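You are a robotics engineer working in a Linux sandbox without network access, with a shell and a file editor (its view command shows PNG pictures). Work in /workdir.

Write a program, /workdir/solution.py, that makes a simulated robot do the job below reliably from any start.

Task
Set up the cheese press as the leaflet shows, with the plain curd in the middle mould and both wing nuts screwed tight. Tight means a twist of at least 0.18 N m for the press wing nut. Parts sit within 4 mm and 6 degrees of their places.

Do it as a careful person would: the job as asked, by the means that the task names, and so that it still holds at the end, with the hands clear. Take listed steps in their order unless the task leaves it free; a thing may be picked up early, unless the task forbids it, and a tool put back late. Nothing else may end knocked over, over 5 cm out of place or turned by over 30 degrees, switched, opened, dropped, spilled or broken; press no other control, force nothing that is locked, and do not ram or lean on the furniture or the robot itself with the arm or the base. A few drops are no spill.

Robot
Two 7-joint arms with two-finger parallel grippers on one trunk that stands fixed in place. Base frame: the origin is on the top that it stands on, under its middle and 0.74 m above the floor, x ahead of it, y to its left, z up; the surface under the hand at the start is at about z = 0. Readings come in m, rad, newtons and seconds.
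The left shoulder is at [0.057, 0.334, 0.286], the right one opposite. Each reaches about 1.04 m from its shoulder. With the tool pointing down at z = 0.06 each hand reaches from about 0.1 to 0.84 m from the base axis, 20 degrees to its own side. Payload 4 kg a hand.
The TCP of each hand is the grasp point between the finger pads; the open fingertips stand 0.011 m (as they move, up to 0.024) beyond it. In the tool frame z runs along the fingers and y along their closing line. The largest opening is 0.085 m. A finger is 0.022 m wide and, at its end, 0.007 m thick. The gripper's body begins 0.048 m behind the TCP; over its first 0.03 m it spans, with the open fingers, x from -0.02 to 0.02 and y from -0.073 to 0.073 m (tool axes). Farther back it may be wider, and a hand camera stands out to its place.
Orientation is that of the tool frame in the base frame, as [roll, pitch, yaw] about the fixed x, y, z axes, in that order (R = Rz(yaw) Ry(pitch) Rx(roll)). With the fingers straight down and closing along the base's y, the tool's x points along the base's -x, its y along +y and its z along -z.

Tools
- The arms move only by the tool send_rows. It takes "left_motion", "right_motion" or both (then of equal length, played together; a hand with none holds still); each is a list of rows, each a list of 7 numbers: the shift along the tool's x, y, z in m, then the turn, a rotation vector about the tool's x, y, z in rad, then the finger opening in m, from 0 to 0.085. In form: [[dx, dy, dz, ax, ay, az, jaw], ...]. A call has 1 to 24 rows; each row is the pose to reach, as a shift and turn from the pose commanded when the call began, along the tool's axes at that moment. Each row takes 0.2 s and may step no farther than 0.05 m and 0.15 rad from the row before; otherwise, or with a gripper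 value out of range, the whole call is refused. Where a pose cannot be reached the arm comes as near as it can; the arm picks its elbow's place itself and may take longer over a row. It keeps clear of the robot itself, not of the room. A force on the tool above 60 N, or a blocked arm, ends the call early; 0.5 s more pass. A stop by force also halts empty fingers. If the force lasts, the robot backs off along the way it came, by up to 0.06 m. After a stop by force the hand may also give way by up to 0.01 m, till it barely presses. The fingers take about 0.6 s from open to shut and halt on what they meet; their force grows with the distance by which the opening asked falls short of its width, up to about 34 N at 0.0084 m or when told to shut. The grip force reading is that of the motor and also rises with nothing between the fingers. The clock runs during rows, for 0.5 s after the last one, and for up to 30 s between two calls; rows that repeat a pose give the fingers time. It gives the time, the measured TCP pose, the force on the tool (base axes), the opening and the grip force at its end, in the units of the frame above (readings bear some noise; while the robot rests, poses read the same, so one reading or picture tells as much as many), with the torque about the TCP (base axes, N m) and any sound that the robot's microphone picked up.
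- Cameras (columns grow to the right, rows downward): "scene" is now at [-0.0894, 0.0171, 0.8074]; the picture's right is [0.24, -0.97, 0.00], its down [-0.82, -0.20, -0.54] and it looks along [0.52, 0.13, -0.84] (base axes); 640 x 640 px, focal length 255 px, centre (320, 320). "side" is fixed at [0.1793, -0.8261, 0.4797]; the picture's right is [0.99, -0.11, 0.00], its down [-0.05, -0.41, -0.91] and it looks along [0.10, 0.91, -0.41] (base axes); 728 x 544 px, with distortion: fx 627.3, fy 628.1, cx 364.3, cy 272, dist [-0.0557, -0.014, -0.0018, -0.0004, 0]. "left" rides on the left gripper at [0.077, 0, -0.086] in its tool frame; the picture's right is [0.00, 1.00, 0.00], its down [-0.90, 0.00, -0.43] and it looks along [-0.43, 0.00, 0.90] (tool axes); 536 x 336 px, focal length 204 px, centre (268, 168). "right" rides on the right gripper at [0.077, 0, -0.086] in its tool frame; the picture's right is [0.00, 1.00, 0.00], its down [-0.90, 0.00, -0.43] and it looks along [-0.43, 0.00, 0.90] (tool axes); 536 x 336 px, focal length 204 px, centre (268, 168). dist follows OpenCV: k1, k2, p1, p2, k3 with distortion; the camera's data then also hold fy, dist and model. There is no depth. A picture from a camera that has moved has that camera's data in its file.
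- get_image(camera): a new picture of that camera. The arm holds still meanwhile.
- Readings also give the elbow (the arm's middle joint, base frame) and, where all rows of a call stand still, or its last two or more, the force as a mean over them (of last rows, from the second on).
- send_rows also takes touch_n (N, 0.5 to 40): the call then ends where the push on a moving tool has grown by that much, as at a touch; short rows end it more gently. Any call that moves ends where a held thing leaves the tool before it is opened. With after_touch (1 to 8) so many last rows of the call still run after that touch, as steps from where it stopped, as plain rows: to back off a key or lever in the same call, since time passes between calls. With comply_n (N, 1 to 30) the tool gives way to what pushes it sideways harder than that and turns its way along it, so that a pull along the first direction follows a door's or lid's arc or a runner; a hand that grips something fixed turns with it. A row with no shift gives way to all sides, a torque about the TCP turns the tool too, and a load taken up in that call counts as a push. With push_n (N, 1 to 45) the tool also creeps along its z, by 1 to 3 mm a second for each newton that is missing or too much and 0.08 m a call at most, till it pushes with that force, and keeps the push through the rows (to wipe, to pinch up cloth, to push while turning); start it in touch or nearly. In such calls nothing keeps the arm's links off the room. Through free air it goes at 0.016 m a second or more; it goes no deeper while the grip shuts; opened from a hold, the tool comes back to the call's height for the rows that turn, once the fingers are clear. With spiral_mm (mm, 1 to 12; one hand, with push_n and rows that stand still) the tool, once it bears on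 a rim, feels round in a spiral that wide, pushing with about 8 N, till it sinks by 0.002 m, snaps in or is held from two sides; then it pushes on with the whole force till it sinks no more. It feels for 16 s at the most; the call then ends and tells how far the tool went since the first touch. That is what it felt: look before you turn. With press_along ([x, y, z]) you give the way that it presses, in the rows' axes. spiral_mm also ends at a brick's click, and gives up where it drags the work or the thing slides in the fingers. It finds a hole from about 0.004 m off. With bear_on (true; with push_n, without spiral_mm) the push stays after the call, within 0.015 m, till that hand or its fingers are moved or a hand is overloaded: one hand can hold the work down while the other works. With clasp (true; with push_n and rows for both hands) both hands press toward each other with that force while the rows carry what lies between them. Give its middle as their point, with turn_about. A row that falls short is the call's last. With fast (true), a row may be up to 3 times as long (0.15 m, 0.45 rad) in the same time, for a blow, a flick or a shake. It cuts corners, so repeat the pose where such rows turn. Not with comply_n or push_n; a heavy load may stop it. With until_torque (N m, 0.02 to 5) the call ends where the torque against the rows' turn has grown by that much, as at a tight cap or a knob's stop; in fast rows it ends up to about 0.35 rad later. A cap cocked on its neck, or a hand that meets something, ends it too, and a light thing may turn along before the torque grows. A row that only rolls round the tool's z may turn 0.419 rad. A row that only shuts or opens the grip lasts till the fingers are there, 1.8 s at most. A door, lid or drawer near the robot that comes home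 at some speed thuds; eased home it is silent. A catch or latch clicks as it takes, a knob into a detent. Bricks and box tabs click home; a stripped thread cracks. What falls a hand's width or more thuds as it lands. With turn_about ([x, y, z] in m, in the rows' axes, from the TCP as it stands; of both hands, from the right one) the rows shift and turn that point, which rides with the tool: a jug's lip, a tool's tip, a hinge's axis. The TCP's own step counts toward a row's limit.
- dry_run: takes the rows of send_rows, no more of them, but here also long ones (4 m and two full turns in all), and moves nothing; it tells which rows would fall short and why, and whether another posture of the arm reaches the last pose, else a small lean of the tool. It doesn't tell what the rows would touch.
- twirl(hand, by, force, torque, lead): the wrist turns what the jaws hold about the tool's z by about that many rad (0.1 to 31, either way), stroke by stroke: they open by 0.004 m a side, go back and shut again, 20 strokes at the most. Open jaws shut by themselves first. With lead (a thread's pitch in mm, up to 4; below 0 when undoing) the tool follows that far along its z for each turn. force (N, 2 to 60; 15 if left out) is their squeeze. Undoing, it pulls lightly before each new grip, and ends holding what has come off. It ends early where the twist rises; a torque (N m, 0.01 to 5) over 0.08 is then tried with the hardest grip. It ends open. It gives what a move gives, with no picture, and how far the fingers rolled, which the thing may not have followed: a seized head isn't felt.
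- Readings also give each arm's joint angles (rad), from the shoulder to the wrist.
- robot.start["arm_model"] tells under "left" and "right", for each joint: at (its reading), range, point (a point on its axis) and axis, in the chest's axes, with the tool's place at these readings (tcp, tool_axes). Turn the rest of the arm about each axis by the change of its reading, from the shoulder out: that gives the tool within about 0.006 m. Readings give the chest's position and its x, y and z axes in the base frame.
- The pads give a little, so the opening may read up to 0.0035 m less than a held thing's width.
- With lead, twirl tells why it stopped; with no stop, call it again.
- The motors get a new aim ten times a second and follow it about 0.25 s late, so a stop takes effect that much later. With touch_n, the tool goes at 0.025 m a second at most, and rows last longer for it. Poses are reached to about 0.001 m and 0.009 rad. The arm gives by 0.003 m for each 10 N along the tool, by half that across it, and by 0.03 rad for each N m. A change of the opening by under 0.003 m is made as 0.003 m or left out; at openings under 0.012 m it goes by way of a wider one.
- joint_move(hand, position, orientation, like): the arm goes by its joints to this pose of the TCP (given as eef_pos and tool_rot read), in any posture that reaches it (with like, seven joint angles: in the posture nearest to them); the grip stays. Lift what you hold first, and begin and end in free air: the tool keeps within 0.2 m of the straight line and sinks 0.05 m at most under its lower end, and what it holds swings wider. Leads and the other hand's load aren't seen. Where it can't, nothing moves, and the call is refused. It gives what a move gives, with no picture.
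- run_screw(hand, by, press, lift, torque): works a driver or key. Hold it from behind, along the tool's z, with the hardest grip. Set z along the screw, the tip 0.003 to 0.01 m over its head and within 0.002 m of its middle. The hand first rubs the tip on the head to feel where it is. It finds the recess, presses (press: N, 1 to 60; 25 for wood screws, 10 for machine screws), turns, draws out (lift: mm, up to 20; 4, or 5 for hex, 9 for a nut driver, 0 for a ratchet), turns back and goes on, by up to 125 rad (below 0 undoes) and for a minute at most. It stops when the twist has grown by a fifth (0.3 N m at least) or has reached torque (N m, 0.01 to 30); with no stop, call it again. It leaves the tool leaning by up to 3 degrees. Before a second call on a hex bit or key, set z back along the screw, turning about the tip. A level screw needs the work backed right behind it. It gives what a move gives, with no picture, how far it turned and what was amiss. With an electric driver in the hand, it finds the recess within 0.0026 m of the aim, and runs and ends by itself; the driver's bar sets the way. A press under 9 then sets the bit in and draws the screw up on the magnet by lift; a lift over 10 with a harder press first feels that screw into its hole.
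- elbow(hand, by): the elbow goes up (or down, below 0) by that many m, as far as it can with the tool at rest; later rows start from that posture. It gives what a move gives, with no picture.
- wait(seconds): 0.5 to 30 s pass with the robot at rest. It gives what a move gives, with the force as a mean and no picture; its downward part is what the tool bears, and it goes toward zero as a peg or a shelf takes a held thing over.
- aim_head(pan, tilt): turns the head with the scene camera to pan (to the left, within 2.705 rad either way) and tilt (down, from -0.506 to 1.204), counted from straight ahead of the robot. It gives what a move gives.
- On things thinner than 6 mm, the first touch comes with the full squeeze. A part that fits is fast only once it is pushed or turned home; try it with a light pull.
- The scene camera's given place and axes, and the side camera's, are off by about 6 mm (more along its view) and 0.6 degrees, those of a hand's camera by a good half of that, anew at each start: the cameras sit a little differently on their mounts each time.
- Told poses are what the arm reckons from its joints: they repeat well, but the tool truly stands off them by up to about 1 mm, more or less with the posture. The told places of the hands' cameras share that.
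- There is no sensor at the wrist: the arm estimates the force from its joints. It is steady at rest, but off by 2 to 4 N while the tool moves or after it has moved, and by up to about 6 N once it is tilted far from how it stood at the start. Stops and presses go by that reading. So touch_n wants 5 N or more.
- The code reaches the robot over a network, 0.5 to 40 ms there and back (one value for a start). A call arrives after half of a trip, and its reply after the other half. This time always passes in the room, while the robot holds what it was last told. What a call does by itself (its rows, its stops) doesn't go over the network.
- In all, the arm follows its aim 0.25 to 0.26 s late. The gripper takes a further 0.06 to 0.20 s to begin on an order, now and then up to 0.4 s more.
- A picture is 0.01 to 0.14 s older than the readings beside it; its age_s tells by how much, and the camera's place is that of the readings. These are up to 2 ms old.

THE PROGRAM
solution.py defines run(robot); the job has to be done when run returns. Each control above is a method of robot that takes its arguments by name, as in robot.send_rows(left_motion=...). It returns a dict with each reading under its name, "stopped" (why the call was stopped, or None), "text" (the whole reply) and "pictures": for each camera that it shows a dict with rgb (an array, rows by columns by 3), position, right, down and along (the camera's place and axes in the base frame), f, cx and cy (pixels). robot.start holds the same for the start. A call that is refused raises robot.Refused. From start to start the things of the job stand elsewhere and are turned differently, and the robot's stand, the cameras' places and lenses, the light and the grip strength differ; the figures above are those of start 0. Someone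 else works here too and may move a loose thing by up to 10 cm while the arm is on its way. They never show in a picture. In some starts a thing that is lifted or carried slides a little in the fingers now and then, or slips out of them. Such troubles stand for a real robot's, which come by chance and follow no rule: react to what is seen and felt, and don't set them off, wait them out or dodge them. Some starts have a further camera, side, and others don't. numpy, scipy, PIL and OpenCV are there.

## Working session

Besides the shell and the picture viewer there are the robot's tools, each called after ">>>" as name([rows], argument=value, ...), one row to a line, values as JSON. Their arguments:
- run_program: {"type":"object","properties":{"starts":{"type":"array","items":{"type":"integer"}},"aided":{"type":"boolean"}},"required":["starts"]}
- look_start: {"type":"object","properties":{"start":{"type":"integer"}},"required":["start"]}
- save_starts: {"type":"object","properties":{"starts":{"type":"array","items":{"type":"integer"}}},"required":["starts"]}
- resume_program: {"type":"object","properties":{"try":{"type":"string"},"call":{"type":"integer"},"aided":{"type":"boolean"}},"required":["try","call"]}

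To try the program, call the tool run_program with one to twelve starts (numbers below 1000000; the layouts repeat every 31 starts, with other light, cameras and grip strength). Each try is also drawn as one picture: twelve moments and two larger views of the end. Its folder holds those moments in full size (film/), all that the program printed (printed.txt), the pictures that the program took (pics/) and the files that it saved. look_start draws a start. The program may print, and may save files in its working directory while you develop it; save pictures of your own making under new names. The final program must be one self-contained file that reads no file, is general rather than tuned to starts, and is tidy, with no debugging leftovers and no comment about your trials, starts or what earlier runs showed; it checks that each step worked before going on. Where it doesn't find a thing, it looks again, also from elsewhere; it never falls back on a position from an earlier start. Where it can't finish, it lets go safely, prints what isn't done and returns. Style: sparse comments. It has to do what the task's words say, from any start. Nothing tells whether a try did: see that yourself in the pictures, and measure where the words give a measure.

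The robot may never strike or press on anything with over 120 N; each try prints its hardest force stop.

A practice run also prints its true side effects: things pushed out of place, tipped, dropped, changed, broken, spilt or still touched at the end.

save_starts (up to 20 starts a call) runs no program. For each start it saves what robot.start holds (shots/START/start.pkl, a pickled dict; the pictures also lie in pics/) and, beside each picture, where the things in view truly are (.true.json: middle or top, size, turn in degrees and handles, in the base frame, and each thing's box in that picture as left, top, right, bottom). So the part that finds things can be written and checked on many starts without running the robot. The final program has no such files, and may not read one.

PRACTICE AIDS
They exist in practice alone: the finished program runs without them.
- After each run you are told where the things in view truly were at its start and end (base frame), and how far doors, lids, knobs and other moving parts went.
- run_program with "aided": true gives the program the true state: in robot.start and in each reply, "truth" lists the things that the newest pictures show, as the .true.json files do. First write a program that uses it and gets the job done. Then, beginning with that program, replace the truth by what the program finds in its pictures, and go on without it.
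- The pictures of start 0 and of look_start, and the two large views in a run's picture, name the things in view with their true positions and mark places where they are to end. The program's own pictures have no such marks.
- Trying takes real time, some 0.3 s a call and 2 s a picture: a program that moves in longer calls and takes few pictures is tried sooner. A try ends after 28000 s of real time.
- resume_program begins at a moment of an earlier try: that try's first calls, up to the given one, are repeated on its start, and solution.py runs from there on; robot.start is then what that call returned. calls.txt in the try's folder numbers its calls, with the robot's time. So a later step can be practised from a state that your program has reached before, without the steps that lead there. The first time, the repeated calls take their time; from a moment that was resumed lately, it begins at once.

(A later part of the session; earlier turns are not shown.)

```bash
cd /workdir && sed -n 681,1011p dev/p6_job.py
```

```text
    # ------------------------------------------------------------ putting in place

    def measure_grip(self, arm, grip, views, bumped):
        """Measures how the part sits in the fingers; returns whether the last view shows that it has slid from grip."""
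        kind, shape, views, pads = arm.held.kind, arm.held.shape, [v.in_hand() for v in views], grip.inv(Z * 0.014)
        if not arm.grips():
            raise Slip(f'the {kind.name} is not in the fingers')
        kept = fit(shape, grip, views, (0.7, 0.15, 0.5), (0.2, 0.5 if kind.long else 1.5, 0.2), about=pads)
        angles = np.arange(-6, 7) * (1.5 if kind.long else 3) * DEG if kind not in CURDS else [0]
        sink, slides, a = -arm.tool.R[2], lattice(15, 1), support(shape, kept, views[-1:])
        if a > 0.35:  # left alone, a part only slides downward
            slides = slides[(bumped | (slides[:, 0] > -2.5 * MM)) & (kind.long | (np.abs(slides[:, 1]) < 3.5 * MM))]
        slid = search(shape, [grip.turned(a * Y, Z * 0.014) for a in angles], views[-1:], slides @ [sink, np.cross(Y, sink), Y])[0][1]
        slid = fit(shape, slid, views[-1:], (1.5, 0.15, 1.5), (0.2, 0.5 if kind in CURDS else 3, 0.2), about=pads)
        b = support(shape, slid, views[-1:])
        note('  in hand %.2f %.2f' % (a, b), *[np.r_[(p(pads) - grip(pads)) / MM, turn_of(p.R @ grip.R.T)[1] / DEG] for p in (kept, slid)], 'w %.1f' % (arm.width / MM))  #D
        arm.grip = slid if b > (1 if kind.long or kind in (MOULD, WASHER) else 1.15) * a + 0.04 else kept
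        held_well = a > 0.45 and np.abs(arm.grip(shape.corners) - grip(shape.corners)).max() < 5 * MM and ends_show(kind, arm.grip, views)
        if kind.long and self.regrips < 2 and not held_well:
            self.regrips += 1
            raise Trouble(f'the {kind.name} has slid in the fingers')
        return arm.grip is slid

    def sight(self, arm, seat, views):
        """The seat, as this hand's camera finds it from close by."""
        base, shape = seat.base, seat.base.shape
        if seat.on_rod:
            rods = [part for s in (1, -1) if s * seat.offset[0] >= 0 for part in rod_end(s)]
            shape = Shape(rods + (FOOT.shape.solids[:1] if seat.kind.long else []), gap=1)
        screens = [[(t.shape, t.pose) for t in self.fitted if t is not base] + [(arm.held.shape, v.tool * arm.grip)] for v in views]
        if not seat.on_rod:
            shifts = lattice(7, 0.7)
            merits = sum(scores(shape, base.pose, [v], shifts, 0, s, most=200) for v, s in zip(views, screens))
            note('  coarse', shifts[merits.argmax()] / MM, '%.2f' % (merits.max() / merits[np.linalg.norm(shifts, axis=1) < 1.6 * MM].max()))  #D
            if merits.max() > 1.08 * merits[np.linalg.norm(shifts, axis=1) < 1.6 * MM].max():
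                base.pose = base.pose + shifts[merits.argmax()]

        def moved(x):
            return nudge(base.pose, np.r_[x[:3], 0, 0, x[3]], seat.offset)
        x = solve(lambda x: [(v, shape, v.pose.inv * moved(x), s, True) for v, s in zip(views, screens)],
                  (MM, MM, 0.5 * MM, (0.1 if seat.kind.long else 0.001) * DEG), (3, 2, 1.5, 1.25))
        note('  seat', x[:3] / MM, '%.2f' % (x[3] / DEG), 'support', np.array([support(shape, moved(x), [v], s) for v, s in zip(views, screens)]))  #D
        for v in views: snap('seat ' + seat.kind.name, [v], [(arm.held.shape, v.tool * arm.grip), (shape, moved(x))])  #D
        if max((support(shape, moved(x), [v], s) for v, s in zip(views[:-1], screens)), default=1) < 0.3:
            raise Trouble(f'the {base.kind.name} is not where it was')
        if base.kind is MOULD and base.misses < 2 and np.linalg.norm((moved(x).p - base.seat.pose().p)[:2]) > 4.5 * MM:
            base.misses += 1
            raise Trouble('a mould is off its boss')
        return seat.pose(moved(x))

    def line_up(self, arm, seat, spun, bumped):
        """Looks at the seat and the held part from beside and over it; returns the part's goal."""
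        kind, grip, views, since = seat.kind, arm.grip, [], 0
        planned = grip
        hover = seat.pose() * spun * grip.inv + Z * (seat.depth + 0.012)
        away = unit(-hover.R[:, 0] * (1, 1, 0)) * (0.055 if kind.long else 0.048)
        asides = [hover + turn(a * DEG * Z) @ away + Z * 0.006 for a in ((80, -80) if kind.long else (30, -30, 70, -70, 100, -100))]
        asides = [p for p in asides if arm.ease(p) > 0 and self.clearance(self.outline(arm, p), [arm.held]) > 0.006]
        for pose in asides[:2] + [hover]:
            self.travel(arm, pose + Z * max(0, (pose * planned).p[2] - (pose * arm.grip).p[2]))
            views.append(arm.look())
            if self.measure_grip(arm, grip, views[since:], bumped and len(views) == 1):
                grip, since = arm.grip, len(views) - 1
        return self.sight(arm, seat, views) * spun

    def enter(self, arm, seat, tool, lowest, attempt):
        """Lowers the held part into the seat's mouth; returns whether it went in."""
        marks = arm.grip(np.array([[s * ROD_X * MM * seat.kind.long, 0, 0] for s in (1, -1)]))
        arm.settle(tool + Z * (seat.depth + 0.003), marks, 0.35 * MM)
        if seat.kind is NUT:
            return self.start_thread(arm, tool + Z * seat.depth)
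        inside = tool + Z * max(lowest, seat.depth - 0.008)
        for _ in range(2):
            touched = arm.feel(inside, 0.006, 6)
            note('  enter', touched, (arm.tool.p - tool.p) / MM, 'depth %.1f release %.1f' % (seat.depth / MM, lowest / MM), arm.force)  #D
            if not touched or arm.tool.p[2] - inside.p[2] < 2.5 * MM:
                return True
            if arm.tool.p[2] - tool.p[2] < seat.depth + MM:
                break
        snap('enter ' + seat.kind.name, [arm.look()], [(seat.kind.shape, arm.tool * arm.grip)])  #D
        if attempt > (0 if seat.on_rod else 1) and seat.kind not in CURDS:
            arm.send([arm.aim] * 3, push_n=8, spiral_mm=2.5, press_along=(arm.aim.R.T @ -Z).tolist())
            note('  spiral', (arm.tool.p - tool.p) / MM)  #D
        return arm.tool.p[2] - inside.p[2] < 2.5 * MM

    def lower(self, arm, seat, tool, lowest):
        """Slides the part down to the height lowest over its seat; returns whether it got there."""
        tool = tool + (arm.aim.p - tool.p) * (1, 1, 0) * (np.linalg.norm((arm.aim.p - tool.p)[:2]) > 1.2 * MM)
        step, near = THREAD_END * MM - seat.offset[2], max(lowest, 0.004)
        if seat.on_rod and step > 0 and not arm.feel(tool + Z * (step + 0.003), 0.025, 10):
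            arm.wriggle(arm.aim, 0.007, MM)
        for k in range(4):
            if arm.tool.p[2] - tool.p[2] > near + 0.002:
                arm.feel(tool + Z * near, 0.025, 10)
            height = arm.tool.p[2] - tool.p[2]
            if height > near + 0.002 and seat.kind not in CURDS:
                note('  caught', height / MM, arm.force)  #D
                arm.wriggle(tool + Z * (height + MM), 0.006, (1 + 0.3 * k) * MM)
        if lowest + 0.0015 < arm.tool.p[2] - tool.p[2] < near + 0.003:
            arm.feel(tool + Z * (lowest or -0.003), 0.008, 6)
        note('  down', (arm.tool.p - tool.p) / MM, arm.force)  #D
        return arm.tool.p[2] - tool.p[2] < near + 0.003

    def put(self, arm, seat, spin):
        thing = arm.held
        for attempt in range(3):
            goal = self.line_up(arm, seat, Pose(R=turn(spin * Z)), attempt > 0)
            tool = goal * arm.grip.inv
            lowest = self.release_height(tool, arm.width + 0.008)
            if self.enter(arm, seat, tool, lowest, attempt) and (seat.kind is NUT or self.lower(arm, seat, tool, lowest)):
                thing.pose = Pose((arm.tool * arm.grip).p, turn((arm.tool * arm.grip).yaw * Z)) if seat.kind is NUT else goal
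                self.let_go(arm)
                return thing
            if seat.on_rod:
                self.draw_out(arm)
            else:
                arm.go(arm.aim + Z * 0.012, step=0.005)
        raise Trouble(f'the {seat.kind.name} does not go in')

    def press_down(self, arm, seat, place):
        """Pushes a spring or a washer that hangs on its rod down with the fingertips."""
        tool = min((upright_tool(place, seat.pose().p[2] + seat.kind.height, yaw, 0.012) for yaw in SPINS), key=lambda p: -arm.ease(p))
        self.travel(arm, tool + Z * (seat.depth + 0.012), 0.012)
        arm.settle(tool + Z * (seat.depth + 0.008), np.zeros((1, 3)), 0.5 * MM)
        if arm.feel(tool, 0.01, 8) and arm.tool.p[2] > tool.p[2] + 0.003:
            arm.wriggle(arm.aim, 0.003, 1.2 * MM)
            arm.feel(tool, 0.01, 8)
        note('  pressed', (arm.tool.p - tool.p) / MM)  #D
        arm.rise(seat.depth + 0.01)

    def check_seated(self, arm, seat, thing, presses=2):
        """Looks whether the part sits at its pose, and counts it as fitted if so."""
        goal, kind, tool = thing.pose, thing.kind, arm.aim
        arm.rise(0.02)
        views = self.look_closely(arm, tool, max(goal.p[2] + kind.height, seat.pose().p[2] + seat.depth), False)
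        screens = [(t.shape, t.pose) for t in self.fitted]
        play = 2 if seat.on_rod else 5
        shifts = np.vstack([lattice(play, 1) + Z * z for z in np.arange(0, MM if kind in CURDS else seat.depth + 0.004, 2 * MM)])
        merits = scores(thing.shape, goal, views, shifts, 0, screens, most=200) * np.where(shifts[:, 2] > 0, 1, 1.1)
        merits /= 1 + np.sum(shifts[:, :2] ** 2, 1) / 0.02 ** 2
        pose = fit(thing.shape, goal + shifts[merits.argmax()], views, 1, (1, 1, 0.7), (2, 1.5, 1.25), screens)
        thing.score, off = judge(kind, pose, views, screens), pose.p - goal.p
        note('  placed', off / MM, 'yaw %.2f tilt %.1f' % (wrap(pose.yaw - goal.yaw) / DEG, pose.tilt / DEG), 'judge %.2f' % thing.score)  #D
        snap('placed ' + kind.name, views, [(thing.shape, pose)])  #D
        if thing.score > 0.3 and (kind in CURDS or np.all(np.abs(off) < (play + 1.5, play + 1.5, 3.5) * np.array(MM)) and pose.tilt < 5 * DEG):
            yaw = self.foot.pose.yaw + wrap(pose.yaw - self.foot.pose.yaw, np.pi) * kind.long
            thing.pose = Pose(np.r_[(goal if kind in CURDS else pose).p[:2], seat.pose().p[2]], turn(yaw * Z))
            return
        if kind in (SPRING, WASHER) and presses:
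            self.press_down(arm, seat, goal.p)
            return self.check_seated(arm, seat, thing, presses - 1)
        thing.pose = pose if thing.score > 0.3 else goal
        self.lose(arm, thing)
        raise Trouble(f'the {kind.name} does not sit right')

    def recover(self, arm, at_once):
        """Puts back what the hand still holds, or at once down onto whatever is under it, and lifts the hand off the work."""
        if arm.held and (at_once or not arm.grips()):
            thing, lowest = arm.held, (arm.tool * arm.grip)(arm.held.shape.corners)[:, 2].min()
            with contextlib.suppress(Trouble):
                if arm.grips():
                    arm.blocked(arm.aim + Z * -lowest)
            thing.pose = arm.tool * arm.grip
            self.lose(arm, thing)
            self.let_go(arm)
        if arm.held:
            if self.over_press((arm.tool * arm.grip).p):
                self.draw_out(arm)
            if arm.wound_up:
                self.park(arm)
            self.failed.append((arm, arm.taken_at))
            self.set_down(arm, arm.taken_at)
        elif arm.tool(pad(arm.jaw, 1).corners)[:, 2].min() < 0.2:
            if arm.grips():
                self.let_go(arm)
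            arm.rise(0.04)

    def try_seat(self, seat):
        """One try at filling the seat; returns the part that now sits there, if any."""
        while self.upset:
            self.review(self.upset)
        thing = self.choose(seat)
        if thing.kind is not seat.kind:
            thing.kind, thing.shape, thing.pose = seat.kind, seat.kind.shape, Pose(thing.middle - seat.kind.shape.middle)
        cost, arm, tools, spin = self.plan(thing, seat) if thing.pose.tilt < FALLEN else (np.inf,) * 4
        if cost > 28 or thing.misses % (2 if thing.kind is NUT else 3) == (1 if thing.kind is NUT else 2):
            return self.shift(thing)
        self.pick(arm, thing, thing.pose.inv * tools[0])
        self.upset = arm
        try:
            thing = self.put(arm, seat, spin)
        except Slip:
            thing, part = arm.held, arm.tool * arm.grip
            if np.linalg.norm((part.p - seat.pose().p)[:2]) > 0.015:
                raise
            thing.pose, arm.held = Pose(seat.pose().p + Z * 0.007, turn(part.yaw * Z)) if seat.kind is NUT else seat.pose(), None
            arm.set_jaw(HOLDS[seat.kind][0] * MM + 0.011)
        if seat.kind is not NUT:
            self.check_seated(arm, seat, thing)
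        elif self.find_nut(arm, thing, arm.aim):
            self.turners.append(arm)
        else:
            self.lose(arm, thing)
            raise Trouble('the wing nut is not on its rod')
        self.upset = None
        return thing

    def insist(self, step, what, tries=24):
        for _ in range(tries):
            try:
                result = step()
                if result:
                    return result
            except (Trouble, ValueError) as trouble:
                if isinstance(trouble, ValueError): note(traceback.format_exc())  #D
                note('  TROUBLE', trouble, [(a.width, a.squeeze) for a in self.arms])  #D
                for arm in self.arms:
                    for at_once in (False, False, False, True):
                        with contextlib.suppress(Trouble):
                            self.recover(arm, at_once)
                            break
                if self.searches > 4:
                    break
        raise Trouble(what)

    # ------------------------------------------------------------ the wing nuts

    def start_thread(self, arm, tool):
        """Turns the held nut on the rod's end; returns whether a light pull shows that the thread has it."""
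        arm.feel(tool + Z * -0.005, 0.005, 5)
        note('  on rod', (arm.tool.p - tool.p) / MM, 'tool tilt %.1f nut tilt %.1f' % (180 - arm.tool.tilt / DEG, (arm.tool * arm.grip).tilt / DEG))  #D
        arm.roll(np.clip(2.2 - arm.side * arm.joints[6], 0.2, 3.05), 0.14, (arm.aim * arm.grip).p, push_n=5)
        note('  turned', (arm.tool.p - tool.p) / MM, arm.force, arm.joints[6], arm.width)  #D
        return arm.held_down()

    def find_nut(self, arm, nut, tool):
        """Measures a nut on its rod from above the tool pose; returns whether it is there."""
        if arm.tool.p[2] < 0.21:
            arm.rise(0.025)
        views, screens = self.look_closely(arm, tool, nut.pose.p[2] + NUT.height), self.screens(nut)
        poses = [Pose(nut.pose.p, turn((nut.pose.yaw + a * DEG) * Z)) for a in range(-84, 90, 6)]
        shifts = np.vstack([lattice(2, 1) + Z * z * MM for z in (-3, -1.5, 0, 1.5, 3)])
        pose = fit(NUT.shape, search(NUT.shape, poses, views, shifts, 1, screens)[0][1], views, 1, (0.1, 0.1, 4), screens=screens)
        note('  nut', (pose.p - nut.pose.p) / MM, 'z %.1f' % ((pose.p[2] - self.foot.pose.p[2]) / MM), 'yaw %.0f' % (wrap(pose.yaw - nut.pose.yaw) / DEG), 'judge %.2f' % judge(NUT, pose, views, screens))  #D
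        snap('nut', views, [(NUT.shape, pose)])  #D
        seen = judge(NUT, pose, views, screens) > 0.2
        if seen:
            nut.pose = Pose((pose.p + nut.pose.p) / 2, turn(pose.yaw * Z))
        return seen

    def screw(self, nut, arm, until=None):
        """Turns a nut by its hub, half a turn at a stroke, down to the height until or else till it is tight."""
        while self.upset:
            self.review(self.upset)
        tips, self.upset = self.foot.pose.p[2] + (NUT_SEAT + 2.5) * MM, arm

        def tool_at(yaw):
            return upright_tool(nut.pose.p, tips, yaw, 0.015)

        def room_to_turn(yaw):
            return np.pi / 2 - arm.side * arm.posture(tool_at(yaw))[6]
        yaw = min((nut.pose.yaw, nut.pose.yaw + np.pi), key=lambda a: abs(room_to_turn(a) - 2.7))
        if not self.find_nut(arm, nut, tool_at(yaw)):
            raise Trouble('a wing nut is not where it was')
        yaw += wrap(nut.pose.yaw - yaw, np.pi)
        arm.go(tool_at(yaw) + Z * 0.03, 0.05)
        if arm.blocked(tool_at(yaw)):
            raise Trouble('the fingers met something beside a wing nut')
        free, turned, tight = arm.twist(), 0.0, False
        while not tight and turned < 22 * np.pi and not (until and nut.pose.p[2] < until):
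            if room_to_turn(yaw) < 1:
                arm.roll(-np.pi, 0.4)
                yaw += np.pi
            arm.go(tool_at(yaw))
            arm.grasp(0.004)
            if arm.squeeze < 5:
                raise Trouble('a wing nut is not between the fingers')
            angle, tight = arm.stroke(np.clip(room_to_turn(yaw), 1, 4.2), free)
            yaw, turned = yaw - angle, turned + angle
            nut.pose = Pose(nut.pose.p - Z * PITCH * angle / (2 * np.pi), turn(yaw * Z))
            note('    stroke', tight, '%.2f total %.1f w %.1f' % (angle, turned / np.pi, arm.width / MM), (arm.tool.p - tool_at(yaw).p) / MM, arm.force, 'q7 %.2f' % arm.joints[6])  #D
            arm.set_jaw(0.05)
        arm.rise(0.045)
        if not tight and not until:
            raise Trouble('a wing nut does not get tight')
        self.upset = None
        return turned + 1e-3

    def tighten(self):
        """Runs the first nut down to its washer, so that the bars stay level, then tightens the two by turns till neither gives."""
        pairs = list(zip(self.fitted[-2:], self.turners))
        washer = self.foot.pose.p[2] + (NUT_SEAT + 1.2) * MM
        self.insist(lambda: self.screw(*pairs[0], until=washer), 'the wing nuts are not screwed down', 8)
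        for k in range(1, 9):
            if self.insist(lambda: self.screw(*pairs[k % 2]), 'the wing nuts are not tight', 8) < 0.9 and k > 2:
                break
        if any(nut.pose.p[2] > washer + 1.5 * MM for nut, _ in pairs):
            raise Trouble('a wing nut binds above its washer')

    def assemble(self):
        for kind, base, *place in STEPS[len(self.fitted) - 1:]:
            seat = Seat(kind, self.fitted[base], *place)
            note('==', kind.name, seat.offset / MM)  #D
            if kind is WOOD_BAR:  # it is going to cover the moulds
                self.upset = self.arms[0]
            thing = self.insist(lambda: self.try_seat(seat), f'the {kind.name} and the parts after it are not in place')
            thing.seat, thing.misses, thing.drags, self.regrips, self.searches = seat, 0, 0, 0, 0
            self.loose.remove(thing)
            self.fitted.append(thing)
            checkpoint(self)  #D
        note('== tighten')  #D
        self.tighten()

    def withdraw(self):
        for arm in self.arms:
            try:
                if np.linalg.norm(arm.tool.p - arm.home.p) > 0.05:
                    self.cross(arm, arm.home, None)
            except Trouble as trouble:
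                print(f'The {arm.name} hand is not withdrawn:', trouble)


def run(robot):
    job = Job(robot)
    try:
        job.begin()
        job.assemble()
    except Trouble as trouble:
        print('Not finished:', trouble)
    job.withdraw()
```

```bash
cd /workdir && cat dev/p5_arm.py; awk '$1>=424 && $1<=497' runs/051_start3055/log.txt | cut -c1-200; sed -n '436,462p' runs/051_start3055/calls.txt | cut -c1-220
```

```text
# ---------------------------------------------------------------- the arms

SHOULDER, UPPER_ARM, FOREARM, WRIST = np.array([0.06, 0.33, 0.2858]), 0.4208, 0.3143, 0.3095
LIMITS = np.array([3.054, 2.2, 3.054, 2.53, 3.054, 2.04, 3.054])
TIGHT = 0.3


def down(yaw, lean=0.0):
    """Fingers down. At yaw 0 the camera is on the robot's side; a lean brings it over the fingertips."""
    return turn(yaw * Z) @ turn(lean * Y) @ np.diag([-1.0, 1, -1])


def between(a, b, shares, laps=0):
    """Poses on the straight way from a to b, with whole extra laps about the upright."""
    q = Rotation.from_matrix(b.R @ a.R.T).as_quat()
    twist = wrap(2 * np.arctan2(q[2], q[3])) + 2 * np.pi * laps
    swing = turn_of(turn(-twist * Z) @ b.R @ a.R.T)
    return [Pose(a.p + t * (b.p - a.p), turn(t * twist * Z) @ turn(t * swing) @ a.R) for t in shares]


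class Arm:
    def __init__(self, robot, name):
        self.robot, self.name, self.side = robot, name, 1 if name == 'left' else -1
        self.shoulder = SHOULDER * (1, self.side, 1)
        self.home = Pose((0.33, 0.56 * self.side, 0.34), down(80 * DEG * self.side))
        self.mount, self.white, self.jaw, self.aim = CAMERA, np.zeros(3), OPEN, Pose()
        self.held = self.grip = self.taken_at = None
        self.read(robot.start)

    def read(self, reply):
        def value(key):
            return np.array(reply[f'{self.name}_{key}'], float)
        self.tool = Pose(value('eef_pos'), Rotation.from_euler('xyz', value('tool_rot')).as_matrix())
        self.force, self.torque, self.joints = value('force'), value('ft_torque'), value('joint angles')
        self.width, self.squeeze, self.elbow = float(value('grip_width')), float(value('finger_force')), value('elbow')
        # The arm rests within half a step of what it was told, so the aim is kept unless the reading rules it out.
        off, twist = self.aim.p - self.tool.p, turn_of(self.aim.R @ self.tool.R.T)
        known = np.linalg.norm(off) < 2.5 * MM and np.linalg.norm(twist) < DEG
        self.aim = self.tool.turned(known * twist.clip(-0.3 * DEG, 0.3 * DEG)) + known * off.clip(-0.55 * MM, 0.55 * MM)
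        return reply.get('stopped')

    def posture(self, tool, swivel=0.3):
        """Joint angles for a tool pose, with the elbow up and a little outward."""
        v = tool(-WRIST * Z) - self.shoulder
        span, u = np.linalg.norm(v).clip(0.15, UPPER_ARM + FOREARM - 1e-4), unit(v)
        up = turn(-self.side * swivel * u) @ unit(Z - u[2] * u)
        along = (UPPER_ARM ** 2 - FOREARM ** 2 + span ** 2) / (2 * span * UPPER_ARM)
        upper, hinge = along * u + np.sqrt(1 - along ** 2) * up, np.cross(up, u)
        frame = np.stack([np.cross(hinge, upper), hinge, upper], 1)
        bend = np.arccos((span ** 2 - UPPER_ARM ** 2 - FOREARM ** 2) / (2 * UPPER_ARM * FOREARM))
        wrist = (frame @ turn(bend * Y)).T @ tool.R @ np.diag([-1.0, -1, 1])
        first, last = (Rotation.from_matrix(m).as_euler('ZYZ') for m in (frame, wrist))
        return np.r_[first, bend, last] * (-self.side, 1, self.side, 1, self.side, 1, self.side)

    def ease(self, tool):
        """The least angle that a joint has left before its stop or before the arm is straight."""
        q = self.posture(tool)
        return min((LIMITS - np.abs(q) - (0, 0, 0, -0.1, 0, 0, 0.4)).min(), q[3] - 0.35, q[5] - 0.1)

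    def laps(self, a, b, roll):
        """The way round from a to b that keeps the last joint, now at roll, within its range."""
        def worst(laps):
            q = np.unwrap([self.posture(p)[6] for p in between(a, b, np.linspace(0, 1, 9), laps)])
            return abs(q[-1] + 2 * np.pi * np.round((roll - q[0]) / (2 * np.pi)))
        return min((0, 1, -1), key=worst)

    def way(self, a, b, step, turn_step, laps=0, gentle=False):
        fine = between(a, b, (0, 0.1), laps)
        size = max(np.linalg.norm(b.p - a.p) / step, 10 * np.linalg.norm(turn_of(fine[1].R @ fine[0].R.T)) / turn_step)
        if not gentle or size < 1:
            count = max(1, int(np.ceil(size)))
            return between(a, b, np.arange(1, count + 1) / count, laps)
        steps = np.r_[0.3, 0.65, np.ones(max(0, int(np.ceil(size - 1.9)))), 0.65, 0.3]
        return between(a, b, np.cumsum(steps) / steps.sum(), laps)

    def rows(self, poses, start, jaw):
        return {f'{self.name}_motion': [[*(start.inv * p).p.tolist(), *turn_of(start.R.T @ p.R).tolist(), float(jaw)] for p in poses]}

    def send(self, poses, jaw=None, **options):
        """Returns whether a touch or a twist that was asked for ended the call."""
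        self.jaw = self.jaw if jaw is None else float(np.clip(jaw, 0, OPEN))
        try:
            reply = self.robot.send_rows(**self.rows(poses, self.aim, self.jaw), **options)
        except self.robot.Refused as refusal:
            raise Trouble(refusal)
        self.aim = poses[-1]
        stopped = self.read(reply)
        if stopped and 'asked' not in stopped: note('   stop', stopped[:150], self.force, self.torque)  #D
        if stopped and not (options and 'asked' in stopped or 'spiral_mm' in options and 'sank' in stopped):
            raise (Slip if 'left the tool' in stopped else Trouble)(stopped)
        if not stopped and (np.linalg.norm(self.tool.p - poses[-1].p) > 0.012 or np.linalg.norm(self.tool.R - poses[-1].R) > 0.1):
            note('   short', (self.tool.p - poses[-1].p) / MM, turn_of(self.tool.R @ poses[-1].R.T) / DEG, poses[-1].p, self.joints)  #D
            raise Short(f'the {self.name} hand fell short')
        return bool(stopped)

    def follow(self, poses, jaw=None, **options):
        return any(self.send(poses[k:k + 22], jaw, **options) for k in range(0, len(poses), 22))

    def go(self, target, jaw=None, step=0.045, laps=0):
        self.follow(self.way(self.aim, target, step, 0.14, laps, True), jaw)

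    def rise(self, height):
        """Goes up; where the robot itself or the arm's length is in the way, by a step toward the middle of the table."""
        top = self.aim.p[2] + height
        for _ in range(2):
            with contextlib.suppress(Short):
                return self.go(self.aim + Z * (top - self.aim.p[2]))
            self.feel(self.aim + 0.045 * unit((0.42 * X - self.aim.p) * (1, 0.5, 0)))
        self.go(self.aim + Z * (top - self.aim.p[2]))

    def roll(self, angle, step, about=None, **options):
        """Turns clockwise, seen from above."""
        angles = np.linspace(0, angle, int(np.ceil(abs(angle) / step)) + 1)[1:]
        return self.follow([self.aim * Pose(R=turn(a * Z)) if about is None else self.aim.turned(-a * Z, about) for a in angles], **options)

    def stroke(self, left, free):
        """Turns a wing nut clockwise; returns how far, and whether it got tight.

        The twist reads differently after each move, so the nut must also stand fast several times running,
        unless its wings pry the fingers open, which takes more than the twist that is needed."""
        total, stalls, wary, twist, pried = 0.0, 0, 0, 0.0, max(self.width, 0.0152) + 1.2 * MM
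        while left > 0.05 or stalls:
            before, asked = self.tool, 0.06 if stalls else min(left, 0.14) if wary > 0 else left
            stopped = self.roll(asked, 0.14, until_torque=TIGHT if wary > 0 else TIGHT - 0.05)
            angle = asked / 2 - wrap(self.tool.yaw - before.yaw + asked / 2)
            total, left, wary = total + angle, left - max(angle, 0.02), 5 if stopped else wary - 1
            stalls = stalls + 1 if stopped and angle < 0.035 else 0
            twist = max(twist, self.twist() - free) if stalls else 0.0
            if stopped or wary > 0: note('      roll', stopped, '%.2f twist %.2f w %.1f' % (angle, twist, self.width / MM))  #D
            if self.width > pried or stalls >= (4 if twist > TIGHT else 9):
                return total, True
        return total, False

    def settle(self, target, points, within):
        """Comes at the target anew from above until the points (tool frame) stand right, seen from above."""
        self.go(target)
        for k in range(14):
            if np.linalg.norm((self.tool(points) - target(points))[:, :2], axis=1).max() < within * (1 + k / 10):
                break
            away = turn(k * 2.4 * Z) @ (2.5 * MM, 0, 2 * MM)
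            self.send([target.turned(10 * away * (1, 1, (-1) ** k)) + away, target])
        note('   settle', k, (self.tool(points) - target(points)).ravel() / MM)  #D

    def feel(self, target, speed=0.02, force=7):
        """Moves until it touches something; returns whether it did."""
        return self.follow(self.way(self.aim, target, speed * 0.2, 0.03), touch_n=force)

    def blocked(self, target, speed=0.02):
        """Like feel, but the touch has to show twice, since setting off can pass for one."""
        return self.feel(target, speed) and self.feel(target, speed)

    def held_down(self):
        """Whether what the fingers grip stands up to a light pull."""
        start = self.tool
        if self.feel(start + Z * 0.008, 0.005, 7) and self.force[2] > -4:
            self.feel(self.aim + Z * 0.005, 0.005, 6)
        note('  pulled', (self.tool.p - start.p) / MM, self.force)  #D
        return self.tool.p[2] < start.p[2] + 0.0018

    def wriggle(self, start, depth, radius, force=12):
        """Goes down from the start in small circles, so that an edge can't stay caught on a step."""
        self.follow([start + radius * (k < 20) * turn(k * np.pi / 3 * Z)[:, 0] + -depth * k / 20 * Z for k in range(21)], touch_n=force)

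    def set_jaw(self, jaw):
        self.send([self.aim], jaw)

    def grasp(self, jaw):
        try:
            self.set_jaw(jaw)
        except Slip:
            self.set_jaw(jaw)

    def grasp_softly(self, width):
        """Closes on soft food just far enough to bear it; returns whether it does."""
        for short in (3, 3.8, 4.6, 5.4, 6.4):
            self.grasp(width - short * MM)
            if self.steady(lambda: self.squeeze, 5) > 1.1:
                return True
            self.grasp(width + 0.008)
        return False

    def reaches(self, stops):
        poses, roll = [self.aim], self.joints[6]
        for stop in stops:
            poses += self.way(poses[-1], stop, 0.25, 0.9, self.laps(poses[-1], stop, roll))
            roll = self.posture(stop)[6]
        try:
            reply = self.robot.dry_run(**self.rows(poses[1:25], self.aim, self.jaw))
        except self.robot.Refused:
            note('  dry refused')  #D
            return False
        if reply.get(f'{self.name} hand would fall short'): note('  dry', reply['text'][:260])  #D
        return not reply.get(f'{self.name} hand would fall short')

    @property
    def wound_up(self):
        wrist = unit(self.tool(-WRIST * Z) - self.shoulder)
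        outward = self.side * unit(np.cross(Z, wrist)) @ (self.elbow - self.shoulder)
        return self.joints[1] < 0 or self.joints[5] < 0 or outward < -0.08 or abs(self.joints[0]) > 2.2

    def unwind(self, tool):
        """Goes by its joints to the usual posture; only high above the work."""
        try:
            self.read(self.robot.joint_move(hand=self.name, position=tool.p.tolist(), like=self.posture(tool).tolist(),
                                            orientation=Rotation.from_matrix(tool.R).as_euler('xyz').tolist()))
        except self.robot.Refused:
            self.go(tool, laps=self.laps(self.tool, tool, self.joints[6]))

    def steady(self, reading, count):
        values = []
        for _ in range(count):
            self.read(self.robot.wait(seconds=0.5))
            values.append(reading())
        note('     steady', np.array(values))  #D
        return np.median(values)

    def twist(self):
        """The torque that resists a clockwise turn."""
        return self.steady(lambda: self.torque[2], 3)

    def grips(self):
        return self.width > 1.5 * MM and (self.squeeze > 1 or self.steady(lambda: self.squeeze, 4) > 0.3)

    def look(self):
        self.read(self.robot.wait(seconds=0.5))
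        picture = self.robot.get_image(camera=self.name)['pictures'][self.name]
        picture['n'] = count_picture()  #D
        return View(picture, self.tool, min(self.width, OPEN), self.mount, self.white)
 424   plan right cost 2.1 lean 0 [ 0.42 -0.31  0.04] [ 0.64  2.12  0.53 -1.45]
 433   seen plain curd 0.86 moved [-0.13  0.1  -1.07] z 7.5 tilt 0.1
 433   there 0.73 support 0.84
 438   there 0.69 support 0.80
 445      steady [1.  0.9 0.7 0.8 0.2]
 452      steady [1.4 1.  0.5 0.5 0.4]
 459      steady [1.5 1.4 1.4 1.2 1.5]
 459   grip 37.9 [-0.19  0.01 -0.19] F 1.5 jaw 37.4
 469      steady [1.1 1.4 1.3 1.4]
 469   in hand 0.53 0.52 [-0.42  0.02  0.05  0.88] [-2.13 -0.01  2.38 -0.27] w 37.9
 476      steady [0.5 1.7 1.9 1.2]
 476   in hand 0.53 0.55 [-0.44  0.04  0.1   0.92] [-4.82  0.02  4.71  0.38] w 37.9
 479   in hand 0.56 0.60 [-0.51  0.01  0.23  0.89] [-2.11 -0.01  2.44 -0.23] w 37.9
 479   coarse [-1.4  0.7  0. ] 1.00
 479   seat [-0.57  0.26  3.25] -0.00 support [0.84 0.83 0.77]
 483    settle 3 [ 0.11 -0.35  0.65  0.11 -0.35  0.65]
 484   enter False [ 0.03 -0.25 30.95] depth 39.0 release 24.5 [-2.7 -0.9 -0.6]
 489   down [ 0.83  1.05 26.35] [-2.7 -3.4 13.6]
 497   placed [ 1.21 -0.98 -0.89] yaw 0.00 tilt 0.4 judge 0.51
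 497 == herb curd [0. 0. 4.]
436 630.8 s send_rows
437 631.8 s wait
438 631.8 s get_image
439 633.5 s send_rows
440 634.4 s send_rows
441 635.4 s wait
442 636.4 s wait
443 637.4 s wait
444 638.4 s wait
445 639.4 s wait
446 640.3 s send_rows
447 641.2 s send_rows
448 642.2 s wait
449 643.2 s wait
450 644.2 s wait
451 645.2 s wait
452 646.2 s wait
453 647.4 s send_rows
454 648.3 s send_rows
455 649.3 s wait
456 650.3 s wait
457 651.3 s wait
458 652.3 s wait
459 653.3 s wait
460 654.6 s send_rows
461 657.4 s send_rows
462 660.2 s send_rows
```

```bash
cd /workdir && grep -H "retraced \[('draining\|retraced \[('whey" runs/0[2-5]*/log.txt | sed -E 's/array//g; s/ +/ /g; s/runs.//; s/log.txt//' | cut -c1-130; sed -n '97,101p' runs/051_start3055/calls.txt | cut -c1-400;  grep -H "grip 3[0-9]\.[0-9] " runs/0[4-5]*/log.txt | grep -E "jaw (3[0-9])" | sed -E 's/.*jaw //' | sort | uniq -c
```

```text
040_start2028/: 55 retraced [('whey pan', ([388.52, -14.02, 34.98]), 1, 74, np.float64(0.7))]
041_start2028/: 81 retraced [('whey pan', ([494.44, 275.74, 13.88]), 0, 90, np.float64(0.8))]
041_start2055/: 164 retraced [('draining plate', ([404.8 , 289.51, 14.91]), 1, 90, np.float64(0.71))]
041_start2065/: 160 retraced [('draining plate', ([354.85, 290.59, 14.39]), 0, 90, np.float64(0.79))]
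041_start2065/: 205 retraced [('draining plate', ([342.89, 191.59, 28.39]), 1, 92, np.float64(0.53))]
041_start2070/: 125 retraced [('draining plate', ([372.81, 279.97, 30.51]), 0, 87, np.float64(0.48))]
043_start2045/: 162 retraced [('draining plate', ([300.85, 4.81, 14.42]), 1, 91, np.float64(0.83))]
044_start2070/: 126 retraced [('draining plate', ([389.84, 392.26, 15.56]), 1, 91, 0.67), ('draining plate', ([389.89, 392.51, 15.
044_start2070/: 164 retraced [('draining plate', ([377.46, 392.65, 15.8 ]), 0, 91, 0.67), ('draining plate', ([377.49, 392.93, 15.
044_start3024/: 81 retraced [('whey pan', ([493.94, 375.21, 12.72]), 0, 91, 0.67), ('whey pan', ([493.76, 375.11, 12.99]), 0, 91, 
044_start3024/: 176 retraced [('draining plate', ([443.79, 125.68, 33.85]), 29, 80, 0.69), ('draining plate', ([441.43, 126.49, 35
045_start3039/: 142 retraced [('draining plate', ([383.2 , 2.17, 46.64]), 3, 89, 0.73)]
051_start3046/: 87 retraced [('whey pan', ([495.5 , 272.68, 13.32]), 0, 89, 0.64), ('whey pan', ([495.77, 271.82, 11.49]), 1, 89, 
051_start3048/: 148 retraced [('draining plate', ([380.98, 3.83, 47.88]), 2, 90, 0.75)]
051_start3054/: 145 retraced [('whey pan', ([496.93, 371.67, 12.56]), 1, 90, 0.82), ('whey pan', ([497.1 , 371.79, 12.91]), 1, 91,
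051_start3054/: 237 retraced [('draining plate', ([275.52, 9.78, 22.14]), 1, 90, 0.53)]
051_start3054/: 403 retraced [('draining plate', ([381.89, -1.07, 47.58]), 1, 90, 0.61)]
051_start3054/: 550 retraced [('draining plate', ([381. , -0.63, 47.03]), 1, 90, 0.58)]
051_start3055/: 121 retraced [('draining plate', ([363.08, 393.03, 18.78]), 0, 88, 0.59), ('draining plate', ([363.06, 393.01, 18.
051_start3055/: 190 retraced [('draining plate', ([386.5 , 382.08, 18.22]), 0, 90, 0.6), ('draining plate', ([386.46, 382.03, 18.2
97 179.4 s send_rows
98 180.8 s send_rows
99 183.5 s send_rows
100 184.5 s wait
101 185.5 s wait
     19 30.0
      1 36.6
      3 37.4
     25 38.2
    126 39.0
```

```bash
cd /workdir && ls runs/051_start3055 | head -20; grep -H "grip 3[0-9]\.[0-9] " runs/0[2-5]*/log.txt | grep -E "jaw (3[5-7])" | sed -E 's/ +/ /g' | cut -c1-120; awk '$1>=584 && $1<=760' runs/051_start3055/log.txt | grep -vE "steady|there [0-9]|settle|stock|in hand|  dry |coarse" | sed -E 's/ +/ /g' | cut -c1-130; grep -rl "broken" runs/*/*.txt runs/*/*.json 2>/dev/null | head
```

```text
calls.txt
film
film.png
log.txt
pics
printed.txt
snaps.pkl
solution.py
state1007.pkl
state250.pkl
state288.pkl
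state331.pkl
state373.pkl
state41.pkl
state423.pkl
state497.pkl
state547.pkl
state584.pkl
state627.pkl
state672.pkl
runs/034_start2036/log.txt: 328 grip 37.2 [ 0.27 -0.01 0.6 ] F 2.1 jaw 36.6
runs/041_start2065/log.txt: 641 grip 37.7 [ 0.22 -0.21 -0.21] F 1.4 jaw 37.4
runs/044_start3024/log.txt: 439 grip 37.2 [-0.45 -0.15 0.57] F 1.8 jaw 36.6
runs/045_start3039/log.txt: 417 grip 36.4 [0.1 0.13 1. ] F 2.5 jaw 37.4
runs/051_start3055/log.txt: 459 grip 37.9 [-0.19 0.01 -0.19] F 1.5 jaw 37.4
 584 placed [ 1.29 0.3 -1.91] yaw -0.00 tilt 1.9 judge 0.69
 584 == follower [ 0. 0. 30.]
 591 plan right cost 2.2 lean 15 [ 0.16 -0.04 0.04] [0.65 2.2 0.49 1.93]
 597 seen follower 0.83 moved [0.12 0.29 0.12] z -0.2 tilt 0.2
 604 grip 19.6 [-0.29 0.15 -0.27] F 28.0 jaw 11.0
 615 seat [0.6 1.67 3.38] -0.00 support [0.9 0.88 0.82]
 618 enter False [-0.46 -0.49 5.24] depth 13.0 release 0.0 [-2.9 -0.2 -0.1]
 619 down [ 0.04 -0.19 -3.06] [-3.7 -1.1 1.2]
 627 placed [ 0.14 -0.54 -2.91] yaw -0.00 tilt 0.5 judge 0.74
 627 == follower [ 0. 0. 30.]
 628 plan right cost 2.2 lean 15 [ 0.35 -0.32 0.05] [0.61 2.22 0.53 2.05]
 635 seen follower 0.84 moved [-0.39 -0.01 -0.53] z 8.1 tilt 0.2
 642 grip 19.9 [-0.22 -0.36 -0.22] F 27.9 jaw 11.0
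 656 seat [-0.48 0.02 3.24] -0.00 support [0.9 0.88 0.84]
 661 enter False [-0.33 -0.08 4.83] depth 13.0 release 0.0 [-2.3 -0.9 -0.3]
 662 down [-0.23 0.22 -3.07] [-2.8 -1.8 1.2]
 672 placed [-0.94 0.03 -2.09] yaw 0.00 tilt 0.3 judge 0.72
 672 == wooden bar [ 0. 0. 101.5]
 680 foot 0.77 0.77 [-0.1 -0.04 -0. ] -0.01
 680 mould [1.25 0. 0. ] 0.87 0.87
 680 mould [1.25 0. 4. ] 0.90 0.90
 680 mould [ 0. -1.25 2. ] 0.89 0.89
 681 plan left cost 4.0 lean 15 [0.31 0.35 0.04] [0.59 2.42 0.28 1.73]
 688 seen wooden bar 1.03 moved [0.47 0.49 0.19] z 17.6 tilt 0.2
 695 grip 30.0 [ 0.12 -0.04 0.18] F 31.2 jaw 21.0
 706 seat [ 0.41 0.34 -0.62] -0.07 support [0.66 0.73 0.75]
 711 enter False [-0.12 -0.12 50.65] depth 59.0 release 0.0 [ 1.8 -0.6 1.7]
 715 down [0.38 0.18 0.55] [1. 0.2 0.9]
 723 placed [0.94 0.3 1.22] yaw -0.10 tilt 1.8 judge 0.87
 723 == spring [128. 0. 115.5]
 724 plan left cost 1.5 lean 20 [0.25 0.15 0.04] [0.66 2.24 0.55 2.24]
 730 seen spring 0.70 moved [ 0.53 -0.29 -0.48] z 7.2 tilt 0.0
 737 grip 15.6 [-0.43 0.37 -0.13] F 26.2 jaw 7.5
 748 seat [ 0.76 0.09 -0.08] 0.00 support [0.57 0.73 0.32]
 752 enter False [ 0.34 0.34 37.12] depth 45.0 release 0.0 [1. 2.1 0.5]
 756 down [ 0.14 0.54 -1.88] [0.5 1.1 3.2]
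```

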